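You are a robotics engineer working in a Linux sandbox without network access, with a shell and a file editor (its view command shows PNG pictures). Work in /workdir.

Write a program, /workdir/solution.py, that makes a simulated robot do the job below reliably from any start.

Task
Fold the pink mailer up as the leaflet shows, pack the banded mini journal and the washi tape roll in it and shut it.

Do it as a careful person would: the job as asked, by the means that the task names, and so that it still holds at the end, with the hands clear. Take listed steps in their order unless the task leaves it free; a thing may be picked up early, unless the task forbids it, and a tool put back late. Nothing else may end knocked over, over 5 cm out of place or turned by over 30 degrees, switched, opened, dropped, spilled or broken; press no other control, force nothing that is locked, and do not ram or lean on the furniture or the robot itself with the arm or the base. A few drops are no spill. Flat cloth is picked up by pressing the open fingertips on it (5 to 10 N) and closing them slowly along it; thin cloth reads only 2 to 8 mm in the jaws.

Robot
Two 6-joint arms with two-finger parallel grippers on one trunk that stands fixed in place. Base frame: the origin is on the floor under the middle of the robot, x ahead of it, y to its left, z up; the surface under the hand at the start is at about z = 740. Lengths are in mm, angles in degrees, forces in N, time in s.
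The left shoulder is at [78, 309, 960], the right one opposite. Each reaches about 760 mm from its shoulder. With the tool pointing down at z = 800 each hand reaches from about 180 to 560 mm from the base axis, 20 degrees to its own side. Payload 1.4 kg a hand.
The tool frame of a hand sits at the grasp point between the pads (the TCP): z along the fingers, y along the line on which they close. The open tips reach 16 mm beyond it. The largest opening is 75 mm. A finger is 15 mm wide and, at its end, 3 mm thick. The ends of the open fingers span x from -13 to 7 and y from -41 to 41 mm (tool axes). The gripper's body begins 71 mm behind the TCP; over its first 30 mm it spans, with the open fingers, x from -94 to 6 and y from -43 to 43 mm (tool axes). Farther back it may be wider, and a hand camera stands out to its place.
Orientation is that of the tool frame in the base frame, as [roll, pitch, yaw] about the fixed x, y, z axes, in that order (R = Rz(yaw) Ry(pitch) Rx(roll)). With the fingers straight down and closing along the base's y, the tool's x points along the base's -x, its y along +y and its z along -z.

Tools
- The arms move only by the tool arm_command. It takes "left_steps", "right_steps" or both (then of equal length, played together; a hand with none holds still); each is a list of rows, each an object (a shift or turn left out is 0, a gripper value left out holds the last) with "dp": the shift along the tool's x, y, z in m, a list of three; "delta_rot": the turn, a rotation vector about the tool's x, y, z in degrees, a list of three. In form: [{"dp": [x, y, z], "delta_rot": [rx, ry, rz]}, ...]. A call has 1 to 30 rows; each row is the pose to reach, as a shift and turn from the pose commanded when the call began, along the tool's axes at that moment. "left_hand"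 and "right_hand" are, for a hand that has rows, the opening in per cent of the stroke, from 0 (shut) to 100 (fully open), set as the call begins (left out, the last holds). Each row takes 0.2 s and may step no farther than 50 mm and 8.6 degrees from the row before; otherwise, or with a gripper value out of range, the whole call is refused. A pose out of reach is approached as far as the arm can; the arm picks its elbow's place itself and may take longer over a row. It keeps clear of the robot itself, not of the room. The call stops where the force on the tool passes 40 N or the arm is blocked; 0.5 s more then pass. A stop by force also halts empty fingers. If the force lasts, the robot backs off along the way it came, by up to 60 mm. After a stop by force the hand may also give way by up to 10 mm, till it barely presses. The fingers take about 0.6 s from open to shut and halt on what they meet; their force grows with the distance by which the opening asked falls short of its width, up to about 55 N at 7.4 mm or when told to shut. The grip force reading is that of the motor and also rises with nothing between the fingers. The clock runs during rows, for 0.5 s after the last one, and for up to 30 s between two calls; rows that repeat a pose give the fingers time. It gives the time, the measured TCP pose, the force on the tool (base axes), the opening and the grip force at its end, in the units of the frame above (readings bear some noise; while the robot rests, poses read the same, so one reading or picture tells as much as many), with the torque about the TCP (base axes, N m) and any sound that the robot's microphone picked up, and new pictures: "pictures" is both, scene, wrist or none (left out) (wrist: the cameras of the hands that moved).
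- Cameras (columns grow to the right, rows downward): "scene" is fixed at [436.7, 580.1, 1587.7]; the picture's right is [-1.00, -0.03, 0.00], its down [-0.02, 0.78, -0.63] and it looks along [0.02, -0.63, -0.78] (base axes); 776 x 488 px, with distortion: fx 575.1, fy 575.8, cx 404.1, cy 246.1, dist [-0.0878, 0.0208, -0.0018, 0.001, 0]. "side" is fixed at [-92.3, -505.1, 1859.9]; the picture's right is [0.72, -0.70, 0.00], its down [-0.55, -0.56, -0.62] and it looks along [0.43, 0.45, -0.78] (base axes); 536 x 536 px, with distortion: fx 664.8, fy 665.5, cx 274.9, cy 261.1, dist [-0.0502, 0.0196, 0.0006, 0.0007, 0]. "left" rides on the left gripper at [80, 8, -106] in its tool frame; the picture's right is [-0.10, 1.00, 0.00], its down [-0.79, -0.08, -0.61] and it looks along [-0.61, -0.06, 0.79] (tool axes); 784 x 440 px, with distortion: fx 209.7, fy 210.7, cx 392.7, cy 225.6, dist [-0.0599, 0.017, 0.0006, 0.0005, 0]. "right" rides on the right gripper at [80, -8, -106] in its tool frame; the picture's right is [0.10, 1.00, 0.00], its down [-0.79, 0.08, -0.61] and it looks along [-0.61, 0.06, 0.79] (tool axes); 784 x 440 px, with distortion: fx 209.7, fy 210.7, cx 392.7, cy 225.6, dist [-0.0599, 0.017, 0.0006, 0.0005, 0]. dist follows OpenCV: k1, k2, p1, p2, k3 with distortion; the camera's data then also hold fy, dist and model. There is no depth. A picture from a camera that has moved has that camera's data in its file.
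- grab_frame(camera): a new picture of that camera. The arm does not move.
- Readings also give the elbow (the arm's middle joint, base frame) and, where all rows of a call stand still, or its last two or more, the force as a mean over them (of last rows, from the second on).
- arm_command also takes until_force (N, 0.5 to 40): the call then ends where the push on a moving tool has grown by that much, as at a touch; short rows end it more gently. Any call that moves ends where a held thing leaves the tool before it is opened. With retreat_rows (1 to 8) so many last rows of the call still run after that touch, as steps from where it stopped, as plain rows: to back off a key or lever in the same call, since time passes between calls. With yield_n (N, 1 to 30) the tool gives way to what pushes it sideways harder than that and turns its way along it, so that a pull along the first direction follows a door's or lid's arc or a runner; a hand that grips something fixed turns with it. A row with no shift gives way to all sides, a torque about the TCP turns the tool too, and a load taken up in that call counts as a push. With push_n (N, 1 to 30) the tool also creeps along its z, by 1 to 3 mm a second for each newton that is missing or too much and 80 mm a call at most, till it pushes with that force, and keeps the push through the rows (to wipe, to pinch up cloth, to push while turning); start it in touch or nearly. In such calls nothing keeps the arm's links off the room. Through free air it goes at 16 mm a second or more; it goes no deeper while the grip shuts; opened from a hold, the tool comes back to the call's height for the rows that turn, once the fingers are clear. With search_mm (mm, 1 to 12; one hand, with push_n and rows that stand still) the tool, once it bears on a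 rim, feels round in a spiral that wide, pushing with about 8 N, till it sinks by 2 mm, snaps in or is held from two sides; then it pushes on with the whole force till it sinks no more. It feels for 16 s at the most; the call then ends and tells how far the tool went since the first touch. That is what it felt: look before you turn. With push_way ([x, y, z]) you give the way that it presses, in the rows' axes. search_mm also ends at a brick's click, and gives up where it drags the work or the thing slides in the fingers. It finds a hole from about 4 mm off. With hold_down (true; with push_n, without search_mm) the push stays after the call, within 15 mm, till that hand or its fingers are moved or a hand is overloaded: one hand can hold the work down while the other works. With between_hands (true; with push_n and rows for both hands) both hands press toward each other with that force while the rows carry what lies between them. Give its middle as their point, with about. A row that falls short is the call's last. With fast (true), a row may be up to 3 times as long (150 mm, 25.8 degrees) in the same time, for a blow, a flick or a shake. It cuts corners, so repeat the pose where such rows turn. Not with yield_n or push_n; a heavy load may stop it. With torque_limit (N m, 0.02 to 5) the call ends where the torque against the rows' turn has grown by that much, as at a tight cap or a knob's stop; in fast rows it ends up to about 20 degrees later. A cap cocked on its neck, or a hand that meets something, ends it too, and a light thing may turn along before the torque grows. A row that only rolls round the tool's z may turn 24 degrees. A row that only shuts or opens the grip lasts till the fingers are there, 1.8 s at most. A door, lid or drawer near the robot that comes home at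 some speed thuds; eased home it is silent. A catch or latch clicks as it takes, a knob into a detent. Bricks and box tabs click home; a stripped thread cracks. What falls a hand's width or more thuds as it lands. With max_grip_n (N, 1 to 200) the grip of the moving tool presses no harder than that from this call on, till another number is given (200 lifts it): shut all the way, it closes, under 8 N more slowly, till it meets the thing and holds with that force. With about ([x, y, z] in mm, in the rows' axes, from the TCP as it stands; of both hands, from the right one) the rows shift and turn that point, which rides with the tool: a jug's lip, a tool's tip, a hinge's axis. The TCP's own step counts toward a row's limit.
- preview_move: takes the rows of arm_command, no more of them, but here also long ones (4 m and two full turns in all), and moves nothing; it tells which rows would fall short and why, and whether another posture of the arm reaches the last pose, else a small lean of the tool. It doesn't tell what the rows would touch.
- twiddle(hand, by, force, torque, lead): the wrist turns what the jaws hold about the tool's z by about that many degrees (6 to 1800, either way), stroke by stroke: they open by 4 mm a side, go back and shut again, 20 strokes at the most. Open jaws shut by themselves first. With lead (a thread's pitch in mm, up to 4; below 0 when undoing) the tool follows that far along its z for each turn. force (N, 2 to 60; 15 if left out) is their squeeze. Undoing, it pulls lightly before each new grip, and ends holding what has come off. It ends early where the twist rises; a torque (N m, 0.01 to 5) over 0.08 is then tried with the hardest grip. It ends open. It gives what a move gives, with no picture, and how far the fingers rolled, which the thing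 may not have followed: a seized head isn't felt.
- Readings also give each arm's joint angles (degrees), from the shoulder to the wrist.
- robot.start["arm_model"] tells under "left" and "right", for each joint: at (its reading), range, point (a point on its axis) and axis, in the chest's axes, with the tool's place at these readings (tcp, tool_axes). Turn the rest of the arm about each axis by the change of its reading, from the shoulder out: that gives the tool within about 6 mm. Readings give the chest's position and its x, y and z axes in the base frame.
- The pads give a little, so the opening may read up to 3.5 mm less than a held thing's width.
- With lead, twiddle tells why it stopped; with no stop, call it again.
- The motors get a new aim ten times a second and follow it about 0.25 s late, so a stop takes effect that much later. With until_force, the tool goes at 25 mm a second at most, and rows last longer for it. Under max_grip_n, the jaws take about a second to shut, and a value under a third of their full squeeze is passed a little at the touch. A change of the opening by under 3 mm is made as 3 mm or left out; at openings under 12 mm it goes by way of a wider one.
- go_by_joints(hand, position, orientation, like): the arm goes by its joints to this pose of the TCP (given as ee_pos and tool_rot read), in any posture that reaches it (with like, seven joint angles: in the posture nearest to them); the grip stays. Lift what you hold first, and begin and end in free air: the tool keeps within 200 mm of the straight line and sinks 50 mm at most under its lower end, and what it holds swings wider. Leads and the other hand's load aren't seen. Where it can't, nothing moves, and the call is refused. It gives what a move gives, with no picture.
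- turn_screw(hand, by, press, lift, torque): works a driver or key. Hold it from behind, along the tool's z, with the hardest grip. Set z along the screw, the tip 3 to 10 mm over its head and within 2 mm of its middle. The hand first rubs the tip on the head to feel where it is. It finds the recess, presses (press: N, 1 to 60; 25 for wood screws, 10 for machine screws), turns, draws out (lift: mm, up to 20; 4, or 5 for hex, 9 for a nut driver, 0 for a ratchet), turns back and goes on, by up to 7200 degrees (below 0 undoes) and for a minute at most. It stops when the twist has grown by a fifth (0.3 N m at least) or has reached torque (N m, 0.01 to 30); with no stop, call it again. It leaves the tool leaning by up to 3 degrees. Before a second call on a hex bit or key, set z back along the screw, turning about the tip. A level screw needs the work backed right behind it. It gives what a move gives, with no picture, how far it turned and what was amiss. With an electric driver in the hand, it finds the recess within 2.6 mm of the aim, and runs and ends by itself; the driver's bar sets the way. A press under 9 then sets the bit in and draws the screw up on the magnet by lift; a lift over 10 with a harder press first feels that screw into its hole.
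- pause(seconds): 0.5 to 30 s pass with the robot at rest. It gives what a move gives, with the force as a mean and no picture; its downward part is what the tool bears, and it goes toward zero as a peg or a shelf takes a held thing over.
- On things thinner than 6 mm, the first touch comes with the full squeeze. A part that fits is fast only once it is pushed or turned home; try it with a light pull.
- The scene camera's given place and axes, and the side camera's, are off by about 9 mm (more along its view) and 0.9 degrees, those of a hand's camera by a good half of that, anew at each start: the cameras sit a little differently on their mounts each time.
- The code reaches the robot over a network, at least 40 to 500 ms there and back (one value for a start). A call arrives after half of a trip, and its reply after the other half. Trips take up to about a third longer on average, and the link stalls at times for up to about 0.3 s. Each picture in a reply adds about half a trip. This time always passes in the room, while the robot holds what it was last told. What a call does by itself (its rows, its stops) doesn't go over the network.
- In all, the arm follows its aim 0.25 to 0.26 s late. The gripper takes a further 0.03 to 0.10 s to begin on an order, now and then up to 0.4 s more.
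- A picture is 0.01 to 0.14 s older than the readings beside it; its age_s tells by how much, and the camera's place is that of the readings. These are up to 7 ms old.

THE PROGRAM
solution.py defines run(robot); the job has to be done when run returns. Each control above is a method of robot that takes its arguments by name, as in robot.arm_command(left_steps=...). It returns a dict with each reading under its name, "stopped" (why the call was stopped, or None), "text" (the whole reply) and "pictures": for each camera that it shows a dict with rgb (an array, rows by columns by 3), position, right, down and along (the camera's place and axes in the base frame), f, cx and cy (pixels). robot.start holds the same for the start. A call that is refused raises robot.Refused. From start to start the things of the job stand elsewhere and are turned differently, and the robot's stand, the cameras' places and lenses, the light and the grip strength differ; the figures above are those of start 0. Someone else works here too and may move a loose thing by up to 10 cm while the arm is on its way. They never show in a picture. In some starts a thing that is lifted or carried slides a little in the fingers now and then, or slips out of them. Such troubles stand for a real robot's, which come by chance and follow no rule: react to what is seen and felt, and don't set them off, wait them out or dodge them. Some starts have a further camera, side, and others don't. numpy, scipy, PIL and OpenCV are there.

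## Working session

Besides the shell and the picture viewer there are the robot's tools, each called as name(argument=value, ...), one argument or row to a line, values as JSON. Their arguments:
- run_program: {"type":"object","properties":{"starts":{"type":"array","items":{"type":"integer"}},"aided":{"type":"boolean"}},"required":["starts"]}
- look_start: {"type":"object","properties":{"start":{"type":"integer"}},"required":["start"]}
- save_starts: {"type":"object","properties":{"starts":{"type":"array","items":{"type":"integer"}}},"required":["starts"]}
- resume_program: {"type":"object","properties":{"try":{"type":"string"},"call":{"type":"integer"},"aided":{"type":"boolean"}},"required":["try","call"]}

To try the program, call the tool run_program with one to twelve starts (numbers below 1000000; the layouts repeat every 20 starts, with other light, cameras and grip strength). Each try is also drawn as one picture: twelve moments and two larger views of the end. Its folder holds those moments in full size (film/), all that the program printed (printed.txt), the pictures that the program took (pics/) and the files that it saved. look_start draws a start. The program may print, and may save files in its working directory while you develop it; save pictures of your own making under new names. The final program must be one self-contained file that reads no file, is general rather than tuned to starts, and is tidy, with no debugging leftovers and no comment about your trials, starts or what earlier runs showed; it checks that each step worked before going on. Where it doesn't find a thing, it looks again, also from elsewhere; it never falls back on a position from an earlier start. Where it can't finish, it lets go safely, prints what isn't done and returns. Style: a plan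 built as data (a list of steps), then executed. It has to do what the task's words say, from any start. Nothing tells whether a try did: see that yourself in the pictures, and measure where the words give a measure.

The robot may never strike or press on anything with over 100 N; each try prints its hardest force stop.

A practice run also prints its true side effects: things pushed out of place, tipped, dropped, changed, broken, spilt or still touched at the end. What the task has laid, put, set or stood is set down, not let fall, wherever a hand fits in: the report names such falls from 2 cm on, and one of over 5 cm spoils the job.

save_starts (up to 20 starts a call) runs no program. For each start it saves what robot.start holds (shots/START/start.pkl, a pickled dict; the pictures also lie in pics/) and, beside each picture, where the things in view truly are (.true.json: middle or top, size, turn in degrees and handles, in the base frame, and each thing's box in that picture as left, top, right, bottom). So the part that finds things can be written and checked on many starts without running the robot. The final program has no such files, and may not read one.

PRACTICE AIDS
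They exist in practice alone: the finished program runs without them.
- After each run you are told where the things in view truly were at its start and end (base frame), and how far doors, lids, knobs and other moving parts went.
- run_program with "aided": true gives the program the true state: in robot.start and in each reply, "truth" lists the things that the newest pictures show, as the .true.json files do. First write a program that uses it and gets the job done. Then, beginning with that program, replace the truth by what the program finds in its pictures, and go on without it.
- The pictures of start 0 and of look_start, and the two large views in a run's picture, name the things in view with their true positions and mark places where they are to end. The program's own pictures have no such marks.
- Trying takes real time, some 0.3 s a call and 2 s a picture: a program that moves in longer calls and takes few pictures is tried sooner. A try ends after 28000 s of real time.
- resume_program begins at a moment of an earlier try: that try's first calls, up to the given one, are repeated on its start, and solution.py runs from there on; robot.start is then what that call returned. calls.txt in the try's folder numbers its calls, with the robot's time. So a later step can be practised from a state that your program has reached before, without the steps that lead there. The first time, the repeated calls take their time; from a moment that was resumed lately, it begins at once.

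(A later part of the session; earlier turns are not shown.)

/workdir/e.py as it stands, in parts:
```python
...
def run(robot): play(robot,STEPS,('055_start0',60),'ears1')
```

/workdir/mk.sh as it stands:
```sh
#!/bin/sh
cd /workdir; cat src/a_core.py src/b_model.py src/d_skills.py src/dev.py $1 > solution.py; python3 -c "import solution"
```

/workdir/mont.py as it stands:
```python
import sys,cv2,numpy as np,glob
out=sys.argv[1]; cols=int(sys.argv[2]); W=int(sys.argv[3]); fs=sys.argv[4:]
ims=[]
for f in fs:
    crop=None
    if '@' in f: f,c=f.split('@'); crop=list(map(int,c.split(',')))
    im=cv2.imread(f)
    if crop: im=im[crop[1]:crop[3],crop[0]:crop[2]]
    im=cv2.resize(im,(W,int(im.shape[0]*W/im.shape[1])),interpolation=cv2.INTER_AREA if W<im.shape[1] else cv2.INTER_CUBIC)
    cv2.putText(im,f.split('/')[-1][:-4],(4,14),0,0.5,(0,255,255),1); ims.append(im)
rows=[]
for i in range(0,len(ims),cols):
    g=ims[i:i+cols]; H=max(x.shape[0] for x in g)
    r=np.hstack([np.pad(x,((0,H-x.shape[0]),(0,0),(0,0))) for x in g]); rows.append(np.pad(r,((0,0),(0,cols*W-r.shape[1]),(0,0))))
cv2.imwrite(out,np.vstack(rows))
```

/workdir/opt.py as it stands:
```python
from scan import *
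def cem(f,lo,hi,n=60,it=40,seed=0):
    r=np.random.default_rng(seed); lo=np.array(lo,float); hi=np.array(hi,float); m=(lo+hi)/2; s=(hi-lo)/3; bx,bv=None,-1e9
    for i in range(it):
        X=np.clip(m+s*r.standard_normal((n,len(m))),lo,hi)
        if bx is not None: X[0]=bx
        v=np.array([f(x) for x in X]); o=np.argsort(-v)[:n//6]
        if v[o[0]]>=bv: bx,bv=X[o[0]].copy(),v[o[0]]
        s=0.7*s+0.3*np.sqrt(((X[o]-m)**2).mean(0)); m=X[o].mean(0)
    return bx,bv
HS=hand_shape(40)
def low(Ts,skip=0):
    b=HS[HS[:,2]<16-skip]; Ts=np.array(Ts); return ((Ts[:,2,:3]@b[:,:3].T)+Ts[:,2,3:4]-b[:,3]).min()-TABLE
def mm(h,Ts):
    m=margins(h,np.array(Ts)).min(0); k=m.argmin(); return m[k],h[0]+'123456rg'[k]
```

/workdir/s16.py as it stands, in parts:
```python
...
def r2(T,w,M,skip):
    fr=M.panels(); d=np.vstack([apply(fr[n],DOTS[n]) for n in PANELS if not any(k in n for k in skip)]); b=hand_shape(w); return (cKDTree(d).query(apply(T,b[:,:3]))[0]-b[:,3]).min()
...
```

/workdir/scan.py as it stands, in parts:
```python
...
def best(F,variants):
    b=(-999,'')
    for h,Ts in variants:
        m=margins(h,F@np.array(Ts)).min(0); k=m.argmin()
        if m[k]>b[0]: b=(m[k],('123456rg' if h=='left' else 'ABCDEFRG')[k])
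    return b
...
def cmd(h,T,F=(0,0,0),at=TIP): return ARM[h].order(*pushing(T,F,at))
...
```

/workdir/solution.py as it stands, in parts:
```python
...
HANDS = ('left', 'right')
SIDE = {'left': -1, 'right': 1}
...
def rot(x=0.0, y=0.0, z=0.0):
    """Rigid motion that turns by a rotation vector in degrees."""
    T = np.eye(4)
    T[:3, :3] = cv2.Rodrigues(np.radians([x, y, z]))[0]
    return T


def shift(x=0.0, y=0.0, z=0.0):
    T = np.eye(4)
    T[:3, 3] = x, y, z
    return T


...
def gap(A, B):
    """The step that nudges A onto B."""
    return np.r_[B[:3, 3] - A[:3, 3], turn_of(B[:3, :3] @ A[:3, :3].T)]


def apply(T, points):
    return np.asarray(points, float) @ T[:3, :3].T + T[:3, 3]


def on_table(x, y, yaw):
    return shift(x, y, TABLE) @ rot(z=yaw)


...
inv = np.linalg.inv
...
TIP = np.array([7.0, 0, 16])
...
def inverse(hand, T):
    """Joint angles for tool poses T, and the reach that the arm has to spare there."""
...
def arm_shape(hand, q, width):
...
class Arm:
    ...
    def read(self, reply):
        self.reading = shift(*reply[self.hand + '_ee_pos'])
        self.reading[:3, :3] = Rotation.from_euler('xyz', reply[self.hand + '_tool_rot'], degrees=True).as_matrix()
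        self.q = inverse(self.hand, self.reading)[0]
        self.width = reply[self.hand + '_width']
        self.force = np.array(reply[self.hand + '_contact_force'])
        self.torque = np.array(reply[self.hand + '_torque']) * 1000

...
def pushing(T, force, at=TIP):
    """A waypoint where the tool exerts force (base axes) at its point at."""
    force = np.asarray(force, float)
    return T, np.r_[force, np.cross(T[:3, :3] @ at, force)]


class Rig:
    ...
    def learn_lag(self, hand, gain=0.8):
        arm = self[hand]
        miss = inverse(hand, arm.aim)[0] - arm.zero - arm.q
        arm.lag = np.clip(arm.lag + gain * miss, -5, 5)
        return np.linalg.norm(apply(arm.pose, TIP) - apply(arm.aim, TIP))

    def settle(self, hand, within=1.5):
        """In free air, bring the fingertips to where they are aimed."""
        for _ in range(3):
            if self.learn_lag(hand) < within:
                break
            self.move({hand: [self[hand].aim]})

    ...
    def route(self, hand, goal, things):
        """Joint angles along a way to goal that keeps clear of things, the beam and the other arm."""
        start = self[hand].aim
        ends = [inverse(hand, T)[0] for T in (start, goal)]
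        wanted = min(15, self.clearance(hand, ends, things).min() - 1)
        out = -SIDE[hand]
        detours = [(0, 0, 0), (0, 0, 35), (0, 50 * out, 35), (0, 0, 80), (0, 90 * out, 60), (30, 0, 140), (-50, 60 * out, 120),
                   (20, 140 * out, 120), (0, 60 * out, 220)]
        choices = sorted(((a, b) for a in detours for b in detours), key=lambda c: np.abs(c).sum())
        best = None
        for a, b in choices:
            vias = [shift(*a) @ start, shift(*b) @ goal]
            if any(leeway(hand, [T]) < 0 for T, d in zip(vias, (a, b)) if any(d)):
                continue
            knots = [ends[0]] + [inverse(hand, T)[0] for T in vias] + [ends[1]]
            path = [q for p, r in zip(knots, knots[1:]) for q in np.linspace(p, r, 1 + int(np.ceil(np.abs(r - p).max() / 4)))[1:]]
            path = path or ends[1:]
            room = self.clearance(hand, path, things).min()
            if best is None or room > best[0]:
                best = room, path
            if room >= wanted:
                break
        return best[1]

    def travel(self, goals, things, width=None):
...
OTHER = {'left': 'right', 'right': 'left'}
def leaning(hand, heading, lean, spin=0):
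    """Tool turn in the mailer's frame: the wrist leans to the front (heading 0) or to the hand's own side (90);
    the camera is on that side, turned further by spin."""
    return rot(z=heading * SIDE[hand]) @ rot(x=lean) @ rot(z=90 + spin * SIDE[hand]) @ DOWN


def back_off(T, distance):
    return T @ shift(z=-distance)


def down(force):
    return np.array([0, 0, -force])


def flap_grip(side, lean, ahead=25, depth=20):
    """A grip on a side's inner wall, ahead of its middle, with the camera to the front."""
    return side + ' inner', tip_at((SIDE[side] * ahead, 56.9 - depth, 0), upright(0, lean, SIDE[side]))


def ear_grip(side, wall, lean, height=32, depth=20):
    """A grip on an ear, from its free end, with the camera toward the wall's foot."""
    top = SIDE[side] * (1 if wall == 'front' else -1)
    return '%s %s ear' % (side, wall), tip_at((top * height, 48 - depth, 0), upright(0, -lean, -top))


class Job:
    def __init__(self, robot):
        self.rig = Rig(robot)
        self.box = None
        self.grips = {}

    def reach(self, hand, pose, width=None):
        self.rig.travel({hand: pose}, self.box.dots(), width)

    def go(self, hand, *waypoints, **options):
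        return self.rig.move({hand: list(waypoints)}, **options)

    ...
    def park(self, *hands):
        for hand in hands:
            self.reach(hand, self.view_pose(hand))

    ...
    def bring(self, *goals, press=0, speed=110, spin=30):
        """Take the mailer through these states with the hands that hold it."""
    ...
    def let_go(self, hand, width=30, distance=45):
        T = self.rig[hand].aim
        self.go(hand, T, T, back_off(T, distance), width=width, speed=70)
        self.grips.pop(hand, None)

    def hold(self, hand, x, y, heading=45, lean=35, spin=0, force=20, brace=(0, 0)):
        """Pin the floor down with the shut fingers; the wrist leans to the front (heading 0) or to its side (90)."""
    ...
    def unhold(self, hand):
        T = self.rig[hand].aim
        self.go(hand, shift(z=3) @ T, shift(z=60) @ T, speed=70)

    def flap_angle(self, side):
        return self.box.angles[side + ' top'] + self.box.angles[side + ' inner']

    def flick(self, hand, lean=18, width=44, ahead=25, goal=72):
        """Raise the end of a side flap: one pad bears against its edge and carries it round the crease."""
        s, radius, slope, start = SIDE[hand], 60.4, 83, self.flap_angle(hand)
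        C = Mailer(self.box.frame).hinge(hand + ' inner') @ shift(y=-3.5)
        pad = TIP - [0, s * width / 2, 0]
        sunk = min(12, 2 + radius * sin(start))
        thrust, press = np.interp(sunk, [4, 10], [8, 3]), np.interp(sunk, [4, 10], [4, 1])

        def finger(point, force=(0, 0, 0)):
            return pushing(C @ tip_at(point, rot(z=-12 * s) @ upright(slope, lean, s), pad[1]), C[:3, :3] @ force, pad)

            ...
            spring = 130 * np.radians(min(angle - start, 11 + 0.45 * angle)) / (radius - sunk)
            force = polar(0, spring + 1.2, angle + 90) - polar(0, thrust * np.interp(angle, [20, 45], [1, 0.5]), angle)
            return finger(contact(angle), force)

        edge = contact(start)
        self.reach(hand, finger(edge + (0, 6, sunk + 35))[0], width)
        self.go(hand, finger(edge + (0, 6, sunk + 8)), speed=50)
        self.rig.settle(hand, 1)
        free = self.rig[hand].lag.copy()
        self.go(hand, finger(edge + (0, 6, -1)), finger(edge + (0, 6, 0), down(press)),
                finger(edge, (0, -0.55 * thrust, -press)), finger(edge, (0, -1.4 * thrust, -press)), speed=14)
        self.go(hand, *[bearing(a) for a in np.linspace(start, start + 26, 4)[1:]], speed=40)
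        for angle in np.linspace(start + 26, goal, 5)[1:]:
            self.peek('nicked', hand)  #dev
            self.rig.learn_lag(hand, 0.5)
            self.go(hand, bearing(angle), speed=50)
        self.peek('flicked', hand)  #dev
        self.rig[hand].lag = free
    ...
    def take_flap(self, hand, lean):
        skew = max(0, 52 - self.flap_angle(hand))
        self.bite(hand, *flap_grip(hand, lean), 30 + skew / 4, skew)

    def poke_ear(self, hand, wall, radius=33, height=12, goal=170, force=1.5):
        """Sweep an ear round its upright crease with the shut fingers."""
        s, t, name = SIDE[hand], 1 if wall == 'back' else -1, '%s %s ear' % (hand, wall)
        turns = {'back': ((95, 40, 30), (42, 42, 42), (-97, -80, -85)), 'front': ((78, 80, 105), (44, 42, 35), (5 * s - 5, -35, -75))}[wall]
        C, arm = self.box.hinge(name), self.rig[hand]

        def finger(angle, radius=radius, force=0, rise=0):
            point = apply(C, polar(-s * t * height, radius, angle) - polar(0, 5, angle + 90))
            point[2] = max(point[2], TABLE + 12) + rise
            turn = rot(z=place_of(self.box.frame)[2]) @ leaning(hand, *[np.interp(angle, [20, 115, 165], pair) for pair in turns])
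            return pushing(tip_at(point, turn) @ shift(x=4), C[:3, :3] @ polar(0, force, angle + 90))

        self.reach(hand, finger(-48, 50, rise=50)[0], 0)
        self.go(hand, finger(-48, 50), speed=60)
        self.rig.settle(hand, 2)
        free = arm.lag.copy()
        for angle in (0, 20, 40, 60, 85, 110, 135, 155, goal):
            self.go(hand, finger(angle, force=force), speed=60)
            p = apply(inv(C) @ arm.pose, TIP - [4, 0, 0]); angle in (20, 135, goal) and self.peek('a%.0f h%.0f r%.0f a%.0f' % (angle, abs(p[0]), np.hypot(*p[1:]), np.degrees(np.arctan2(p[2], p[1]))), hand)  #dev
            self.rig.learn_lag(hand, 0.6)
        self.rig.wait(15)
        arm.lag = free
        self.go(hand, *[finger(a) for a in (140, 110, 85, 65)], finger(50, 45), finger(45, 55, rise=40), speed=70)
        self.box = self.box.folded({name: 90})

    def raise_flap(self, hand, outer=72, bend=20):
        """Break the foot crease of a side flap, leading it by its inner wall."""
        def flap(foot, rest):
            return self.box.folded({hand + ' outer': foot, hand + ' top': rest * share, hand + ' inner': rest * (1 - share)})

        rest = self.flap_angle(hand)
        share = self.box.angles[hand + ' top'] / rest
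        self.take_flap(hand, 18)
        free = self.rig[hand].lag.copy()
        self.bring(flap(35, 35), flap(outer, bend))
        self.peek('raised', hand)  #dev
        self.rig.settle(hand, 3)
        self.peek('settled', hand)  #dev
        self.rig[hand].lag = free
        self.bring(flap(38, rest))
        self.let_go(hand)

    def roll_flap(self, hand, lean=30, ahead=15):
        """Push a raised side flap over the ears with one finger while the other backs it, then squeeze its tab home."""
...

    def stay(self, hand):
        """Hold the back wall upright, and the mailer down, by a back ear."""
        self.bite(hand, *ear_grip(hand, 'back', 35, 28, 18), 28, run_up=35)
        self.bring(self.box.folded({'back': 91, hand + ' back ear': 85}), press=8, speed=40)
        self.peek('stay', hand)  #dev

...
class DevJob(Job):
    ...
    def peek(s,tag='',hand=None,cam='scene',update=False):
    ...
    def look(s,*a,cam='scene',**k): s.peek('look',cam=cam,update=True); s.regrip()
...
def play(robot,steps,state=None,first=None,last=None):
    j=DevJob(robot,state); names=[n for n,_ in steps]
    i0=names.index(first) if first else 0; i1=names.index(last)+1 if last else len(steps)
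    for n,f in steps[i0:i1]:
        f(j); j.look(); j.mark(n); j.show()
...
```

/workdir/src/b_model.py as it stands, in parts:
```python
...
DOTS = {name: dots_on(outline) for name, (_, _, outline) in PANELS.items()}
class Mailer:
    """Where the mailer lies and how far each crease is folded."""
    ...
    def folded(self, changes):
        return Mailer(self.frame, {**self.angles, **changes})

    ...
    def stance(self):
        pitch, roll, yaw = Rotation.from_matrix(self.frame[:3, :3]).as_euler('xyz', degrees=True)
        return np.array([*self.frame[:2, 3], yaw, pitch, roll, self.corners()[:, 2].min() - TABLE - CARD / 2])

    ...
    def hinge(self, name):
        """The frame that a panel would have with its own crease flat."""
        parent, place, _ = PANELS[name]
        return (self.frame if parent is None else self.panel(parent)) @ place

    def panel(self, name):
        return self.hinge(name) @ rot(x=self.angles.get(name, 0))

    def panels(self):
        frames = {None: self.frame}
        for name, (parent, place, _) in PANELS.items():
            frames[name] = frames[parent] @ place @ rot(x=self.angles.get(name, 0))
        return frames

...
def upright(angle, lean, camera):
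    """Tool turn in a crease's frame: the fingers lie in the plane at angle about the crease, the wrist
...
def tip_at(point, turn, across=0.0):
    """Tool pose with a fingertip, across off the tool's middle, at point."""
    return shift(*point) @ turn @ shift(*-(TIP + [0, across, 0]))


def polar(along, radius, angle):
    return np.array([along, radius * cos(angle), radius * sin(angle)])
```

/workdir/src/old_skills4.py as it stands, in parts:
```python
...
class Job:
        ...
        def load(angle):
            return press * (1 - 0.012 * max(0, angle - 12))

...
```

```bash
cd /workdir; cat > s21.py <<'E'
exec(open('s16.py').read().split('for hand in')[0])
d=pickle.load(open('runs/055_start0/st_60.pkl','rb')); M=Mailer(d['frame'],d['angles']); print(M.stance(),{k:round(v) for k,v in M.angles.items() if abs(v)>1})
hand,wall='right','back'; s,t,name=1,1,'right back ear'; C=M.hinge(name)
turns=((95, 40, 30), (42, 42, 42), (-97, -80, -85))
fr=M.panels()
for a,r,rise in ((-48,50,50),(-48,50,25),(-48,50,0),(-40,50,50),(-40,50,0),(0,33,0),(20,33,0)):
    p=apply(C,polar(-s*t*12,r,a)-polar(0,5,a+90)); p[2]=max(p[2],752)+rise
    T=tip_at(p,rot(z=M.stance()[2])@leaning(hand,*[np.interp(a,[20,115,165],pr) for pr in turns]))@shift(x=4)
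    b=arm_shape(hand,inverse(hand,T)[0],0)
    o=[]
    for n in ('right wing','lid','flap','right back ear'):
        dd=cKDTree(apply(fr[n],DOTS[n])).query(b[:,:3])[0]-b[:,3]; o.append('%s %.0f %s'%(n,dd.min(),apply(inv(T),b[dd.argmin(),:3]).round()))
    print(a,r,rise,o)
E
python3 s21.py; python3 mont.py v/a.png 2 640 runs/060_start0/pics/081_scene.png runs/060_start0/pics/095_scene.png; ls runs/060_start0/film
```

```text
[362.1 203.  -91.8   0.   -0.   -0.5] {'front': 84, 'back': 67, 'left front ear': -4, 'left back ear': -10, 'left outer': 2, 'left inner': 44, 'right back ear': -6}
-48 50 50 ['right wing 6 [  3.   4. -13.]', 'lid 38 [ 6.  2. 14.]', 'flap 72 [ -8.  29. -86.]', 'right back ear 21 [ 6. -1. 14.]']
-48 50 25 ['right wing 17 [ -1.   8. -38.]', 'lid 42 [ 5.  2. 14.]', 'flap 73 [ -8.  29. -86.]', 'right back ear 17 [5. 2. 7.]']
-48 50 0 ['right wing 21 [ -8.  29. -86.]', 'lid 55 [5. 2. 7.]', 'flap 81 [ -8.  29. -86.]', 'right back ear 19 [  3.   4. -13.]']
-40 50 50 ['right wing 10 [  3.   4. -13.]', 'lid 42 [ 6.  1. 14.]', 'flap 78 [ -8.  29. -86.]', 'right back ear 21 [ 6. -2. 14.]']
-40 50 0 ['right wing 25 [ -8.  29. -86.]', 'lid 58 [5. 2. 7.]', 'flap 86 [ -8.  29. -86.]', 'right back ear 16 [  3.   4. -13.]']
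0 33 0 ['right wing 23 [-32.  29. -86.]', 'lid 55 [-9.  2.  7.]', 'flap 85 [-32.  29. -86.]', 'right back ear -2 [ -5.   4. -13.]']
20 33 0 ['right wing 22 [-32.  29. -86.]', 'lid 55 [-17.   3.  -1.]', 'flap 84 [-56.  29. -86.]', 'right back ear -0 [-14.   4. -13.]']
00_196s.png
01_207s.png
02_219s.png
03_230s.png
04_250s.png
05_274s.png
06_294s.png
07_315s.png
08_332s.png
09_355s.png
10_373s.png
11_395s.png
```

```bash
cd /workdir; cat opt.py; cat > s22.py <<'E'
exec(open('s16.py').read().split('for hand in')[0])
def wing_grip(side,up,camera):
    top=-SIDE[side]
    return side+' wing', tip_at((top*58,24,0),upright(0,up*camera,top*camera))
for hand in HANDS:
  oh=OTHER[hand]; s=SIDE[hand]
  for camera in (1,-1):
   for up in (20,35,50,65,80):
    o=[]
    for pos in ((355,150,-93),(355,225,-93),(385,190,-93)):
        M=Mailer(on_table(*pos)).folded({'front':78,'back':68,hand+' inner':44}); n,g=wing_grip(hand,up,camera)
        T0=M.panel(n)@g; M1=M.folded({'back':90}); T1=M1.panel(n)@g
        o.append('%3.0f %s r%3.0f trail %3.0f'%(*mm(hand,[T0,T1,back_off(T0,45)]),r2(T0,45,M,[n]),np.linalg.norm(gap(T1,cmd(hand,T1,(0,0,-8)))[:3])))
    print(hand,camera,up,' | '.join(o), T1[:3,2].round(1))
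E
python3 s22.py
```

```text
from scan import *
def cem(f,lo,hi,n=60,it=40,seed=0):
    r=np.random.default_rng(seed); lo=np.array(lo,float); hi=np.array(hi,float); m=(lo+hi)/2; s=(hi-lo)/3; bx,bv=None,-1e9
    for i in range(it):
        X=np.clip(m+s*r.standard_normal((n,len(m))),lo,hi)
        if bx is not None: X[0]=bx
        v=np.array([f(x) for x in X]); o=np.argsort(-v)[:n//6]
        if v[o[0]]>=bv: bx,bv=X[o[0]].copy(),v[o[0]]
        s=0.7*s+0.3*np.sqrt(((X[o]-m)**2).mean(0)); m=X[o].mean(0)
    return bx,bv
HS=hand_shape(40)
def low(Ts,skip=0):
    b=HS[HS[:,2]<16-skip]; Ts=np.array(Ts); return ((Ts[:,2,:3]@b[:,:3].T)+Ts[:,2,3:4]-b[:,3]).min()-TABLE
def mm(h,Ts):
    m=margins(h,np.array(Ts)).min(0); k=m.argmin(); return m[k],h[0]+'123456rg'[k]
left 1 20 -27 l4 r  7 trail  34 | -46 l4 r  7 trail  48 | -44 l4 r  7 trail  43 [-0.  -0.9 -0.3]
left 1 35 -20 l4 r 28 trail  35 | -39 l4 r 28 trail  36 | -37 l4 r 28 trail  37 [-0.  -0.8 -0.6]
left 1 50 -18 l4 r 34 trail  32 | -34 l4 r 34 trail  33 | -32 l4 r 34 trail  34 [-0.  -0.6 -0.8]
left 1 65 -19 l4 r 34 trail  28 | -31 l4 r 34 trail  27 | -30 l4 r 34 trail  29 [-0.  -0.4 -0.9]
left 1 80 -24 l4 r 33 trail  24 | -29 l4 r 33 trail  22 | -28 l4 r 33 trail  25 [-0.  -0.2 -1. ]
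left -1 20 -46 l4 r 32 trail  32 | -53 l4 r 32 trail  53 | -50 l4 r 32 trail  46 [-0.  -0.9 -0.3]
left -1 35 -34 l4 r 30 trail  27 | -44 l4 r 30 trail  28 | -40 l4 r 30 trail  29 [-0.  -0.8 -0.6]
left -1 50 -33 l4 r 24 trail  23 | -37 l4 r 24 trail  21 | -34 l4 r 24 trail  24 [-0.  -0.6 -0.8]
left -1 65 -30 l4 r 22 trail  21 | -33 l4 r 22 trail  19 | -31 l4 r 22 trail  22 [-0.  -0.4 -0.9]
left -1 80 -29 l4 r  5 trail  20 | -30 l4 r  5 trail  20 | -29 l4 r  5 trail  22 [-0.  -0.2 -1. ]
right 1 20 -40 r6 r  7 trail  61 | -53 r6 r  7 trail  79 | -45 r6 r  7 trail  71 [ 0.   0.9 -0.3]
right 1 35 -18 r6 r 28 trail  61 | -32 r6 r 28 trail  77 | -23 r6 r 28 trail  70 [ 0.   0.8 -0.6]
right 1 50 -12 r6 r 34 trail  60 | -21 r6 r 34 trail  73 | -15 r6 r 34 trail  67 [ 0.   0.6 -0.8]
right 1 65 -11 r6 r 34 trail  56 | -20 r6 r 34 trail  66 | -14 r6 r 34 trail  61 [ 0.   0.4 -0.9]
right 1 80 -19 r4 r 33 trail  48 | -32 rr r 33 trail  56 | -36 rr r 33 trail  52 [ 0.   0.2 -1. ]
right -1 20  21 r5 r 32 trail  56 |  27 r5 r 32 trail  68 |  23 r5 r 32 trail  63 [ 0.   0.9 -0.3]
right -1 35  32 r5 r 30 trail  55 |  21 rr r 30 trail  65 |  13 rr r 30 trail  61 [ 0.   0.8 -0.6]
right -1 50   4 rr r 24 trail  48 | -10 rr r 24 trail  55 | -17 rr r 24 trail  53 [ 0.   0.6 -0.8]
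right -1 65 -22 rr r 22 trail  38 | -40 rr r 22 trail  43 | -44 rr r 22 trail  42 [ 0.   0.4 -0.9]
right -1 80 -46 rr r  5 trail  30 | -67 rr r  5 trail  64 | -69 rr r  5 trail  57 [ 0.   0.2 -1. ]
```

```bash
cd /workdir; cat > s22.py <<'E'
exec(open('s16.py').read().split('for hand in')[0])
def wing_grip(side,up,camera):
    top=-SIDE[side]
    return side+' wing', tip_at((top*54,24,0),upright(0,up*camera,top*camera))
for hand in ('left',):
  oh=OTHER[hand]; s=SIDE[hand]
  for back in (90,100):
   for camera in (1,-1):
    for up in (20,35,50,65,80):
     o=[]
     for pos in ((355,150,-93),(355,225,-93),(385,190,-93),(355,225,-75),(355,225,-110)):
        M=Mailer(on_table(*pos)).folded({'front':78,'back':back,hand+' inner':44}); n,g=wing_grip(hand,up,camera)
        T1=M.panel(n)@g
        o.append('%3.0f %s'%mm(hand,[T1,back_off(T1,45)]))
     print(back,hand,camera,up,' | '.join(o), T1[:3,2].round(1))
  for lean in (20,35,50):
     o=[]
     for pos in ((355,150,-93),(355,225,-93),(385,190,-93),(355,225,-75),(355,225,-110)):
        for back in (70,90):
          M=Mailer(on_table(*pos)).folded({'front':78,'back':back,hand+' inner':44}); n,g=ear_grip(hand,'back',lean); T1=M.panel(n)@g
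          o.append('%3.0f %s'%mm(hand,[T1,back_off(T1,45)]))
     print('ear',lean,o)
E
python3 s22.py
```

```text
90 left 1 20  -6 l4 | -24 l4 | -22 l4 |   1 l4 | -47 l4 [-0.3 -0.9 -0.3]
90 left 1 35   9 l4 |  -6 l4 |  -3 l4 |  15 l4 | -37 l4 [-0.3 -0.8 -0.6]
90 left 1 50  18 l4 |   6 l4 |   9 l4 |  23 l4 | -15 l4 [-0.2 -0.6 -0.8]
90 left 1 65  23 l4 |  15 l4 |  16 l4 |  27 l4 |   2 l4 [-0.1 -0.4 -0.9]
90 left 1 80  25 l4 |  21 l4 |  20 l4 |  28 l4 |  14 l4 [-0.1 -0.2 -1. ]
90 left -1 20 -25 l6 | -35 l6 | -29 l6 | -26 l6 | -56 l4 [-0.3 -0.9 -0.3]
90 left -1 35  -3 l6 | -17 l6 |  -9 l6 |  -3 l6 | -30 l4 [-0.3 -0.8 -0.6]
90 left -1 50  13 l6 |  -1 l6 |   7 l6 |  14 l6 | -13 l6 [-0.2 -0.6 -0.8]
90 left -1 65  23 l4 |  12 l6 |  17 l4 |  26 l4 |  -1 l6 [-0.1 -0.4 -0.9]
90 left -1 80  24 l4 |  22 l4 |  21 l4 |  27 l4 |   9 l6 [-0.1 -0.2 -1. ]
100 left 1 20  -0 l4 | -17 l4 | -14 l4 |   7 l4 | -46 l4 [-0.3 -0.9 -0.3]
100 left 1 35  19 l4 |   3 l4 |   7 l4 |  23 l4 | -22 l4 [-0.2 -0.8 -0.6]
100 left 1 50  31 l4 |  18 l4 |  22 l4 |  34 l4 |   0 l4 [-0.1 -0.6 -0.8]
100 left 1 65  37 l4 |  28 l4 |  31 l4 |  39 l4 |  16 l4 [ 0.  -0.5 -0.9]
100 left 1 80  37 l6 |  36 l4 |  36 l4 |  35 l6 |  29 l4 [ 0.1 -0.2 -1. ]
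100 left -1 20 -35 l6 | -46 l6 | -40 l6 | -36 l6 | -53 l6 [-0.3 -0.9 -0.3]
100 left -1 35 -10 l6 | -26 l6 | -16 l6 | -10 l6 | -37 l6 [-0.2 -0.8 -0.6]
100 left -1 50  10 l6 |  -7 l6 |   2 l6 |  11 l6 | -21 l6 [-0.1 -0.6 -0.8]
100 left -1 65  25 l6 |   9 l6 |  17 l6 |  28 l6 |  -7 l6 [ 0.  -0.5 -0.9]
100 left -1 80  36 l6 |  22 l6 |  28 l6 |  40 l4 |   5 l6 [ 0.1 -0.2 -1. ]
ear 20 ['-21 l4', '-27 l6', '-46 l4', '-36 l6', '-43 l4', '-31 l6', '-12 l6', '-28 l6', '-49 l4', '-48 l4']
ear 35 [' -7 l4', ' -6 l6', '-23 l4', '-18 l6', '-29 l4', '-11 l6', '  3 l4', ' -6 l6', '-40 l4', '-28 l6']
ear 50 ['  2 l4', ' 10 l6', ' -9 l4', ' -3 l6', '-13 l4', '  4 l6', ' 10 l4', ' 12 l6', '-32 l4', '-15 l6']
```

```bash
cd /workdir; python3 - <<'E'
import re
s=open('src/d_skills.py').read()
a=s.index('    def stay(self, hand):')
s=s[:a]+'''    def stay(self, hand, back=89):
        """Hold the back wall upright, and the mailer down, by a wing."""
        name, grip = wing_grip(hand)
        upright_box = self.box.folded({'back': back})
        T = upright_box.panel(name) @ grip
        opened = shift(*apply(self.box.panel(name) @ grip, TIP) - apply(T, TIP)) @ T
        self.reach(hand, back_off(opened, 55), 55)
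        self.rig.settle(hand)
        self.go(hand, opened, speed=60)
        self.peek('in', hand)  #dev
        self.go(hand, opened, width=0, max_grip_n=200, dwell=4)
        self.peek('bitten', hand)  #dev
        self.go(hand, T, speed=40)
        self.rig.settle(hand)
        self.go(hand, pushing(T, down(8)), speed=30)
        self.box, self.grips[hand] = upright_box, (name, grip)
        self.peek('stay', hand)  #dev
'''
s=s.replace('''class Job:''','''def wing_grip(side, lean=70):
    """A grip on a wing, from above, with the camera over the lid."""
    top = -SIDE[side]
    return side + ' wing', tip_at((top * 56, 22, 0), upright(0, lean, top))


class Job:''')
s=s.replace('''        self.reach(hand, finger(-48, 50, rise=50)[0], 0)
        self.go(hand, finger(-48, 50), speed=60)''','''        self.reach(hand, back_off(finger(-40, 50)[0], 40), 0)
        self.go(hand, finger(-40, 50), speed=60)''')
s=s.replace("finger(50, 45), finger(45, 55, rise=40), speed=70)","finger(50, 45), back_off(finger(45, 55)[0], 40), speed=70)")
s=s.replace("def finger(angle, radius=radius, force=0, rise=0):\n            point = apply(C, polar(-s * t","def finger(angle, radius=radius, force=0):\n            point = apply(C, polar(-s * t").replace("TABLE + 12) + rise","TABLE + 12)")
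open('src/d_skills.py','w').write(s)
s=open('src/a_core.py').read()
s=s.replace("        return best[1]\n","        best[0] < 10 and print('  route room %.0f wanted %.0f' % (best[0], wanted))  #dev\n        return best[1]\n")
open('src/a_core.py','w').write(s)
E
cat > e21.py <<'E'
def s_flick(j): j.flick('left'); j.unhold('right'); j.park('right')
def s_flickR(j):
    j.let_go('left'); j.look(); j.hold('left',-30,-21,45,35,force=20,brace=(3,0)); j.look(); j.flick('right')
def s_rfe(j): j.poke_ear('right','front')
def s_stay(j): j.park('right'); j.unhold('left'); j.look(); j.stay('left')
def s_rbe(j): j.poke_ear('right','back',height=18)
def s_raise(j): j.raise_flap('right')
def s_roll(j): j.roll_flap('right')
STEPS=[('flickR',s_flickR),('rfe',s_rfe),('stay',s_stay),('rbe',s_rbe),('raise',s_raise),('roll',s_roll)]
E
cat > go.sh <<'E'
#!/bin/sh
# go.sh eN.py TRY CALL first [last]
cd /workdir; cat $1 > e.py
if [ "$2" = "-" ]; then st=None; else st="('$2',$3)"; fi
echo "def run(robot): play(robot,STEPS,$st,'$4'${5:+,'$5'})" >> e.py; ./mk.sh e.py
E
chmod +x go.sh; ./go.sh e21.py 055_start0 60 flickR rbe; tail -2 solution.py
```

```text
STEPS=[('flickR',s_flickR),('rfe',s_rfe),('stay',s_stay),('rbe',s_rbe),('raise',s_raise),('roll',s_roll)]
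def run(robot): play(robot,STEPS,('055_start0',60),'flickR','rbe')
```

resume_program(
  try="055_start0",
  call=60,
  aided=true,
)

```text
start 0: the program ran to its end; ended at 345 s after 79 calls; force stops 0; side effects: mailer left dust is still touched; picture: runs/061_start0/film.png
truly, at the start (base frame, mm): pink mailer middle [390.0, 70.0, 741.0], turned -108.0 degrees; banded mini journal middle [508.0, -229.0, 752.0], turned -5.0 degrees; pink mailer inside top [394.0, 69.0, 743.0], turned -108.0 degrees; washi tape roll middle [495.0, -323.0, 752.0], turned 171.0 degrees; order board middle [503.0, -269.0, 742.0], turned -9.0 degrees; pink mailer right inner wall middle [333.0, -102.0, 741.0], turned to -0.0 degrees (shut 90.0, open 0.0); pink mailer right wall top middle [343.0, -72.0, 741.0], turned to -0.0 degrees (shut 90.0, open 0.0); pink mailer right back ear middle [431.0, -57.0, 741.0], turned to 0.0 degrees (shut 90.0, open 0.0); pink mailer right outer wall middle [353.0, -42.0, 741.0], turned to -0.0 degrees (shut 90.0, open 0.0); pink mailer right lid wing middle [511.0, -73.0, 741.0], turned to 0.0 degrees (shut 90.0, open 0.0); pink mailer right front ear middle [281.0, -7.0, 741.0], turned to -0.0 degrees (shut 90.0, open 0.0); pink mailer left front ear middle [349.0, 197.0, 741.0], turned to -0.0 degrees (shut 90.0, open 0.0); pink mailer back wall middle [467.0, 45.0, 741.0], turned to -0.0 degrees (shut 90.0, open 0.0); pink mailer left inner wall middle [447.0, 242.0, 741.0], turned to -0.0 degrees (shut 90.0, open 0.0); pink mailer lid middle [542.0, 20.0, 741.0], turned to -0.0 degrees (shut 90.0, open 0.0); pink mailer left wall top middle [437.0, 212.0, 741.0], turned to -0.0 degrees (shut 90.0, open 0.0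)
truly, at the end (base frame, mm): pink mailer middle [322.0, 251.0, 760.0], turned -106.0 degrees; banded mini journal middle [508.0, -229.0, 752.0], turned -5.0 degrees; pink mailer inside top [326.0, 249.0, 760.0], turned -106.0 degrees; washi tape roll middle [495.0, -323.0, 752.0], turned 171.0 degrees; pink mailer left lid wing middle [427.0, 322.0, 836.0], turned to 13.5 degrees (shut 90.0, open 0.0); pink mailer left back ear middle [417.0, 335.0, 761.0], turned to -6.6 degrees (shut 90.0, open 0.0); pink mailer right back ear middle [355.0, 129.0, 763.0], turned to 1.6 degrees (shut 90.0, open 0.0); pink mailer right lid wing middle [377.0, 132.0, 836.0], turned to 1.1 degrees (shut 90.0, open 0.0); pink mailer lid middle [405.0, 227.0, 836.0], turned to 38.9 degrees (shut 90.0, open 0.0); pink mailer right inner wall middle [273.0, 76.0, 765.0], turned to -1.4 degrees (shut 90.0, open 0.0); pink mailer tuck flap middle [407.0, 226.0, 911.0], turned to -0.0 degrees (shut 90.0, open 0.0); pink mailer right wall top middle [281.0, 106.0, 762.0], turned to 6.1 degrees (shut 90.0, open 0.0); pink mailer left inner wall middle [378.0, 414.0, 782.0], turned to 44.2 degrees (shut 90.0, open 0.0); pink mailer left outer wall middle [355.0, 363.0, 761.0], turned to 2.4 degrees (shut 90.0, open 0.0); pink mailer left wall top middle [364.0, 394.0, 763.0], turned to 0.5 degrees (shut 90.0, open 0.0); pink mailer left front ear middle [307.0, 366.0, 806.0], turned to -4.5 degrees (shut 90.0, open 0.0)
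truly, parts that move: pink mailer right inner wall turns from 90 (shut) to 0 (open) degrees: -0 at the start, -1.6 to 14.7 on the way, -1.4 at the end; pink mailer right wall top turns from 90 (shut) to 0 (open) degrees: -0 at the start, -0 to 20.5 on the way, 6.1 at the end; pink mailer right back ear turns from 90 (shut) to 0 (open) degrees: 0 at the start, -6.4 to 7.1 on the way, 1.6 at the end; pink mailer right outer wall turns from 90 (shut) to 0 (open) degrees: -0 at the start, -0 to 3.2 on the way, 0.9 at the end; pink mailer right lid wing turns from 90 (shut) to 0 (open) degrees: 0 at the start, 0 to 16.2 on the way, 1.1 at the end; pink mailer right front ear turns from 90 (shut) to 0 (open) degrees: -0 at the start, -0.5 to 158.5 on the way, 94.6 at the end; pink mailer left front ear turns from 90 (shut) to 0 (open) degrees: -0 at the start, -4.5 to -0 on the way, -4.5 at the end; pink mailer back wall turns from 90 (shut) to 0 (open) degrees: -0 at the start, -0 to 84.3 on the way, 71.2 at the end
62 look 
66 hold front=78 | err [ 0.8 -3.4 -3.1] F [-2.5 -0.1 18.8] w 0.0
67 look front=78
75 nicked ro=3 rt=6 ri=6 | err [-2.2  2.4 -6.2] F [ 7.5 -0.4 -0. ] w 44.4
77 nicked ro=3 rt=13 ri=13 | err [-0.   2.1 -3.1] F [ 6.5  0.2 -0.4] w 44.4
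79 nicked ro=3 rt=20 ri=15 | err [ 3.   1.9 -3.6] F [ 4.9  0.4 -0.3] w 44.4
81 nicked rt=6 | err [-18.2   0.    8. ] F [-0.5 -0.  -0.2] w 43.8
83 flicked rt=6 | err [-16.1   2.2   4.2] F [ 2.7 -1.   0.2] w 43.8
85 look rt=6 ri=-2
MARK 85 flickR
    [362 203 -92   0   0  -1] front=78 back=67 lfe=-4 lbe=-10 li=44 rbe=-6 rt=6
91 a20 h18 r25 a19 rfe=41 | err [-8.6  0.3  6.2] F [ 2.7 -4.1  1.5] w 0.0
97 a135 h9 r29 a124 rfe=125 | err [ 3.4 -2.2 -3.3] F [ 5.1 -3.2  2.1] w 0.0
100 a170 h10 r31 a155 rfe=156 | err [ 3.2  2.9 -1.8] F [ 3.8 -1.5  0.7] w 0.0
103 look rfe=95
MARK 103 rfe
    [361 203 -92   0   0  -1] front=77 back=67 lfe=-4 lbe=-10 li=44 rfe=95 rbe=-6 rt=6
106 look 
112 in | err [-3.3 -0.5  0.2] F [-0.3 -0.5  1. ] w 54.5
114 bitten lid=18 moved [ 8 20  3  0 -1  2] | err [ 0.  -6.6  4. ] F [-1.8 -0.5  2.7] w 2.0
120 stay back=84 lid=5 moved [ 5 -1  1  0 -1 -1] | err [-2.   0.1 -1.6] F [-1.5  3.9  8.2] w 2.0
121 look back=84 lid=5 moved [ 5 -1  1  0 -1 -1]
MARK 121 stay
    [361 198 -93   0  -1  -1] front=76 back=84 lid=5 lfe=-4 lbe=-10 li=44 rfe=95 rbe=-6 rt=6
127 a20 h16 r32 a16 lw=5 rbe=-4 moved [-5 -7  0  0  0 -4] | err [-1.7 -2.5 -1.7] F [-1.6  2.9 -1.6] w 0.0
133 a135 h17 r17 a88 back=72 lid=24 lw=14 rbe=7 rw=16 moved [-38 -23   5  -6   1 -11] | err [20.3  9.5 -2.2] F [12.9 -1.1  5.6] w 0.0
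136 a170 h8 r14 a169 back=71 lid=40 lw=9 rbe=2 rw=14 ro=3 moved [-52 -35  21 -23   2  -6] | err [ 18.    7.1 -10.6] F [17.5 -3.8  4.4] w 0.0
139 look back~71 lid=39 lbe=-7 lw=14 rbe=2 moved [-50 -43  18 -21   3 -13]
MARK 139 rbe
    [ 321  251 -106  -21    0   -2] front=76 back=71 lid=39 lfe=-4 lbe=-7 lw=14 lo=2 li=44 rfe=95 rt=6
```

```bash
cd /workdir
python3 - <<'E'
s=open('src/d_skills.py').read()
a=s.index('    def flick(self'); b=s.index('    def poke_ear')
s=s[:a]+'''    def scoop(self, hand, lean=18, width=44, ahead=25):
        """Take hold of a flat side flap: one pad bears against its edge, lifts it and slides in under it."""
        s, radius, start = SIDE[hand], 60.4, self.flap_angle(hand)
        C = Mailer(self.box.frame).hinge(hand + ' inner') @ shift(y=-3.5)

        def finger(point, force=(0, 0, 0), slope=83, width=width):
            pad = TIP - [0, s * width / 2, 0]
            turn = rot(z=-s * np.interp(slope, [55, 75], [0, 12])) @ upright(slope, lean, s)
            return pushing(C @ tip_at(point, turn, pad[1]), C[:3, :3] @ force, pad)

        def bearing(angle, slope, sunk, thrust, width=width):
            spring = 1.2 + 130 * np.radians(min(angle, 11 + 0.45 * angle)) / radius
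            force = polar(0, spring if thrust else 1, angle + 90) - polar(0, thrust, angle)
            return finger(polar(s * ahead, radius, angle) - polar(0, sunk, slope), force, slope, width)

        edge = polar(s * ahead, radius, 0) - (0, 0, 2)
        self.reach(hand, finger(edge + (0, 6, 37))[0], width)
        self.go(hand, finger(edge + (0, 6, 10)), speed=50)
        self.rig.settle(hand, 1)
        self.go(hand, finger(edge + (0, 6, -1)), finger(edge + (0, 6, 0), down(4)),
                finger(edge, (0, -4.4, -4)), finger(edge, (0, -11, -4)), speed=14)
        self.go(hand, *[bearing(*row) for row in ((9, 83, 2, 8), (18, 80, 2, 8), (28, 70, 2, 8), (36, 55, 5, 6), (44, 52, 14, 3), (50, 52, 22, 0))], speed=40)
        self.peek('scooped', hand)  #dev
        self.go(hand, bearing(50, 52, 22, 0, 22), width=22)
        self.box = self.box.folded({hand + ' top': 26, hand + ' inner': 26})
        name, grip = self.grips[hand] = flap_grip(hand, lean, ahead)
        self.go(hand, self.box.panel(name) @ grip, width=0, max_grip_n=200, dwell=3)
        self.peek('bitten', hand)  #dev

'''+s[b:]
s=s.replace('''        self.take_flap(hand, 18)
        free = self.rig[hand].lag.copy()
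        self.bring(flap(35, 35), flap(outer, bend))''','''        free = self.rig[hand].lag.copy()
        self.bring(flap(35, 35), flap(outer, bend))''').replace("self.bring(flap(38, rest))","self.bring(flap(38, 25))")
open('src/d_skills.py','w').write(s)
E
cat > e21.py <<'E'
def s_hold(j): j.let_go('left'); j.look(); j.hold('left',-30,-21,45,35,force=20,brace=(3,0))
def s_rfe(j): j.poke_ear('right','front')
def s_rbe(j): j.poke_ear('right','back')
def s_scoop(j): j.scoop('right')
def s_raise(j): j.raise_flap('right')
def s_roll(j): j.roll_flap('right')
STEPS=[('hold',s_hold),('rbe',s_rbe),('rfe',s_rfe),('scoop',s_scoop),('raise',s_raise),('roll',s_roll)]
E
./go.sh e21.py 055_start0 60 hold
```

```text
(no output)
```

resume_program(
  try="055_start0",
  call=60,
  aided=true,
)

```text
start 0: the program ran to its end; ended at 340 s after 78 calls; force stops 0; side effects: mailer is still touched; picture: runs/062_start0/film.png
truly, at the start (base frame, mm): pink mailer middle [390.0, 70.0, 741.0], turned -108.0 degrees; banded mini journal middle [508.0, -229.0, 752.0], turned -5.0 degrees; pink mailer inside top [394.0, 69.0, 743.0], turned -108.0 degrees; washi tape roll middle [495.0, -323.0, 752.0], turned 171.0 degrees; order board middle [503.0, -269.0, 742.0], turned -9.0 degrees; pink mailer right inner wall middle [333.0, -102.0, 741.0], turned to -0.0 degrees (shut 90.0, open 0.0); pink mailer right wall top middle [343.0, -72.0, 741.0], turned to -0.0 degrees (shut 90.0, open 0.0); pink mailer right back ear middle [431.0, -57.0, 741.0], turned to 0.0 degrees (shut 90.0, open 0.0); pink mailer right outer wall middle [353.0, -42.0, 741.0], turned to -0.0 degrees (shut 90.0, open 0.0); pink mailer right lid wing middle [511.0, -73.0, 741.0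], turned to 0.0 degrees (shut 90.0, open 0.0); pink mailer right front ear middle [281.0, -7.0, 741.0], turned to -0.0 degrees (shut 90.0, open 0.0); pink mailer left front ear middle [349.0, 197.0, 741.0], turned to -0.0 degrees (shut 90.0, open 0.0); pink mailer back wall middle [467.0, 45.0, 741.0], turned to -0.0 degrees (shut 90.0, open 0.0); pink mailer left inner wall middle [447.0, 242.0, 741.0], turned to -0.0 degrees (shut 90.0, open 0.0); pink mailer lid middle [542.0, 20.0, 741.0], turned to -0.0 degrees (shut 90.0, open 0.0); pink mailer left wall top middle [437.0, 212.0, 741.0], turned to -0.0 degrees (shut 90.0, open 0.0)
truly, at the end (base frame, mm): pink mailer middle [362.0, 202.0, 741.0], turned -92.0 degrees; banded mini journal middle [508.0, -229.0, 752.0], turned -5.0 degrees; pink mailer inside top [366.0, 202.0, 743.0], turned -92.0 degrees; washi tape roll middle [495.0, -323.0, 752.0], turned 171.0 degrees; pink mailer front wall middle [303.0, 205.0, 769.0], turned to 74.7 degrees (shut 90.0, open 0.0); pink mailer right front ear middle [321.0, 119.0, 774.0], turned to 89.5 degrees (shut 90.0, open 0.0); pink mailer right back ear middle [397.0, 112.0, 774.0], turned to 78.8 degrees (shut 90.0, open 0.0); pink mailer back wall middle [422.0, 200.0, 769.0], turned to 73.0 degrees (shut 90.0, open 0.0); pink mailer left front ear middle [305.0, 312.0, 768.0], turned to -4.5 degrees (shut 90.0, open 0.0); pink mailer left outer wall middle [366.0, 320.0, 742.0], turned to 0.6 degrees (shut 90.0, open 0.0); pink mailer right lid wing middle [442.0, 101.0, 845.0], turned to 0.1 degrees (shut 90.0, open 0.0); pink mailer right outer wall middle [357.0, 85.0, 741.0], turned to 0.0 degrees (shut 90.0, open 0.0); pink mailer left back ear middle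 [429.0, 307.0, 767.0], turned to -9.6 degrees (shut 90.0, open 0.0); pink mailer right wall top middle [356.0, 53.0, 742.0], turned to 0.7 degrees (shut 90.0, open 0.0); pink mailer left wall top middle [367.0, 352.0, 742.0], turned to 0.5 degrees (shut 90.0, open 0.0); pink mailer lid middle [445.0, 199.0, 845.0], turned to -0.7 degrees (shut 90.0, open 0.0)
truly, parts that move: pink mailer right inner wall turns from 90 (shut) to 0 (open) degrees: -0 at the start, -0 to 5.8 on the way, 0.7 at the end; pink mailer right wall top turns from 90 (shut) to 0 (open) degrees: -0 at the start, -0 to 5.7 on the way, 0.7 at the end; pink mailer right back ear turns from 90 (shut) to 0 (open) degrees: 0 at the start, -6.3 to 170.7 on the way, 78.8 at the end; pink mailer right outer wall turns from 90 (shut) to 0 (open) degrees: -0 at the start, -0 to 0.1 on the way, 0 at the end; pink mailer right lid wing turns from 90 (shut) to 0 (open) degrees: 0 at the start, 0 to 0.1 on the way, 0.1 at the end; pink mailer right front ear turns from 90 (shut) to 0 (open) degrees: -0 at the start, -0.5 to 159 on the way, 89.5 at the end; pink mailer left front ear turns from 90 (shut) to 0 (open) degrees: -0 at the start, -4.5 to -0 on the way, -4.5 at the end; pink mailer back wall turns from 90 (shut) to 0 (open) degrees: -0 at the start, -0 to 75 on the way, 73 at the end
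62 look 
67 hold front=77 | err [ 0.3 -3.2 -2.6] F [-3.1 -1.4 18.4] w 0.0
68 look front=77
MARK 68 hold
    [362 203 -92   0   0  -1] front=77 back=67 lfe=-4 lbe=-10 li=44 rbe=-6
74 a20 h7 r34 a11 back=75 rbe=15 | err [ 0.9 -1.6 -4.6] F [-1.4  4.3 -2. ] w 0.0
80 a135 h22 r36 a131 back=73 rbe=136 | err [-3.9  4.   9.4] F [ 2.  -1.5  1.2] w 0.0
83 a170 h11 r33 a160 rbe=171 | err [ 0.6 -1.  -0.1] F [ 5.  -3.5  2.6] w 0.0
86 look rbe=103
MARK 86 rbe
    [362 203 -92   0   0  -1] front=77 back=68 lfe=-4 lbe=-10 li=44 rbe=103
91 a20 h17 r28 a15 rfe=38 | err [-6.2 -0.6  5.2] F [-0.3 -2.2  1.7] w 0.0
97 a135 h10 r30 a125 rfe=126 | err [ 2.8 -2.2 -2.6] F [ 5.3 -4.3  1.1] w 0.0
100 a170 h12 r34 a155 rfe=158 | err [1.  3.4 0.9] F [ 4.1 -3.7  2.2] w 0.0
103 look rfe=95
MARK 103 rfe
    [362 203 -92   0   0  -1] front=75 back=68 lfe=-4 lbe=-10 li=44 rfe=95 rbe=101
111 scooped rt=6 ri=6 | err [ 26.1   2.6 -18.9] F [ 7.8 -0.1  0.4] w 44.7
114 bitten rt=1 ri=1 | err [ 6.4 -1.5 -7.6] F [ 0.1 -0.8 -1.2] w 0.0
115 look rt=1 ri=1
MARK 115 scoop
    [362 203 -92   0   0  -1] front=75 back=68 lfe=-4 lbe=-10 li=44 rfe=95 rbe=101
116 !! right hand out of reach, approached as far as the arm can: row 14 (row 14: the arm would meet the other arm; short by 10.0 mm and 2.0 degrees)
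117 raised ro=0 rt=1 ri=1 | err [0. 0. 0.] F [-0.3  0.5 -0.4] w 0.0
118 settled ro=0 rt=1 ri=1 | err [0. 0. 0.] F [-0.3  0.5 -0.4] w 0.0
119 !! right hand out of reach, approached as far as the arm can: row 1 (row 1: the arm would meet the other arm; short by 5.0 mm and 1.0 degrees)
120 !! right hand out of reach, approached as far as the arm can: row 1 (row 1: the arm would meet the other arm; short by 6.0 mm and 1.0 degrees)
121 look ro=0 rt=1 ri=1
MARK 121 raise
    [362 203 -92   0   0  -1] front=75 back=68 lfe=-4 lbe=-10 li=44 rfe=95 rbe=101
  route room -16 wanted -19
127 roll back=73 rbe=79 | err [-13.7  -2.5  10.3] F [ 4.2 -2.2  1.7] w 48.1
129 roll back=73 rbe=79 | err [  5.9 -10.9 -14.2] F [ 0.9 -0.5  0.9] w 48.1
131 roll back=73 rbe=79 | err [  5.4  -7.1 -11.4] F [ 0.8 -0.3 -0.4] w 36.0
133 roll back=73 rbe=79 | err [ 5.9 -5.4 -9.1] F [ 5.7 -2.1  0.3] w 26.4
135 roll back=73 rfe=89 rbe=79 | err [ 0.4 -3.3 -7.3] F [-0.7  0.4  0.5] w 2.9
138 look back=73 rbe=79 ro=0 rt=1
MARK 138 roll
    [362 202 -92   0   0  -1] front=75 back=73 lfe=-4 lbe=-10 li=44 rfe=90 rbe=79 ri=90
```

```bash
cd /workdir; python3 - <<'E'
s=open('src/d_skills.py').read()
old=s[s.index("        self.go(hand, *[bearing(*row) for row in ((9, 83"):s.index("        self.go(hand, bearing(50, 52, 22, 0, 22), width=22)")]
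new='''        free = self.rig[hand].lag.copy()
        self.go(hand, bearing(9, 83, 2, 8), bearing(18, 80, 2, 8), bearing(26, 72, 2, 8), speed=40)
        for row in ((30, 56, 4, 7), (36, 48, 12, 5), (44, 48, 20, 2), (50, 52, 22, 0)):
            self.peek('scoop', hand)  #dev
            self.rig.learn_lag(hand, 0.5)
            self.go(hand, bearing(*row), speed=50)
        self.peek('scooped', hand)  #dev
        self.rig.learn_lag(hand, 0.7)
'''
s=s.replace(old,new)
s=s.replace('''dwell=3)
        self.peek('bitten', hand)  #dev

    def poke_ear''','''dwell=3)
        self.peek('bitten', hand)  #dev
        self.rig[hand].lag = free
        assert self.rig[hand].width > 1

    def poke_ear''')
open('src/d_skills.py','w').write(s)
E
./go.sh e21.py 062_start0 103 scoop
```

```text
(no output)
```

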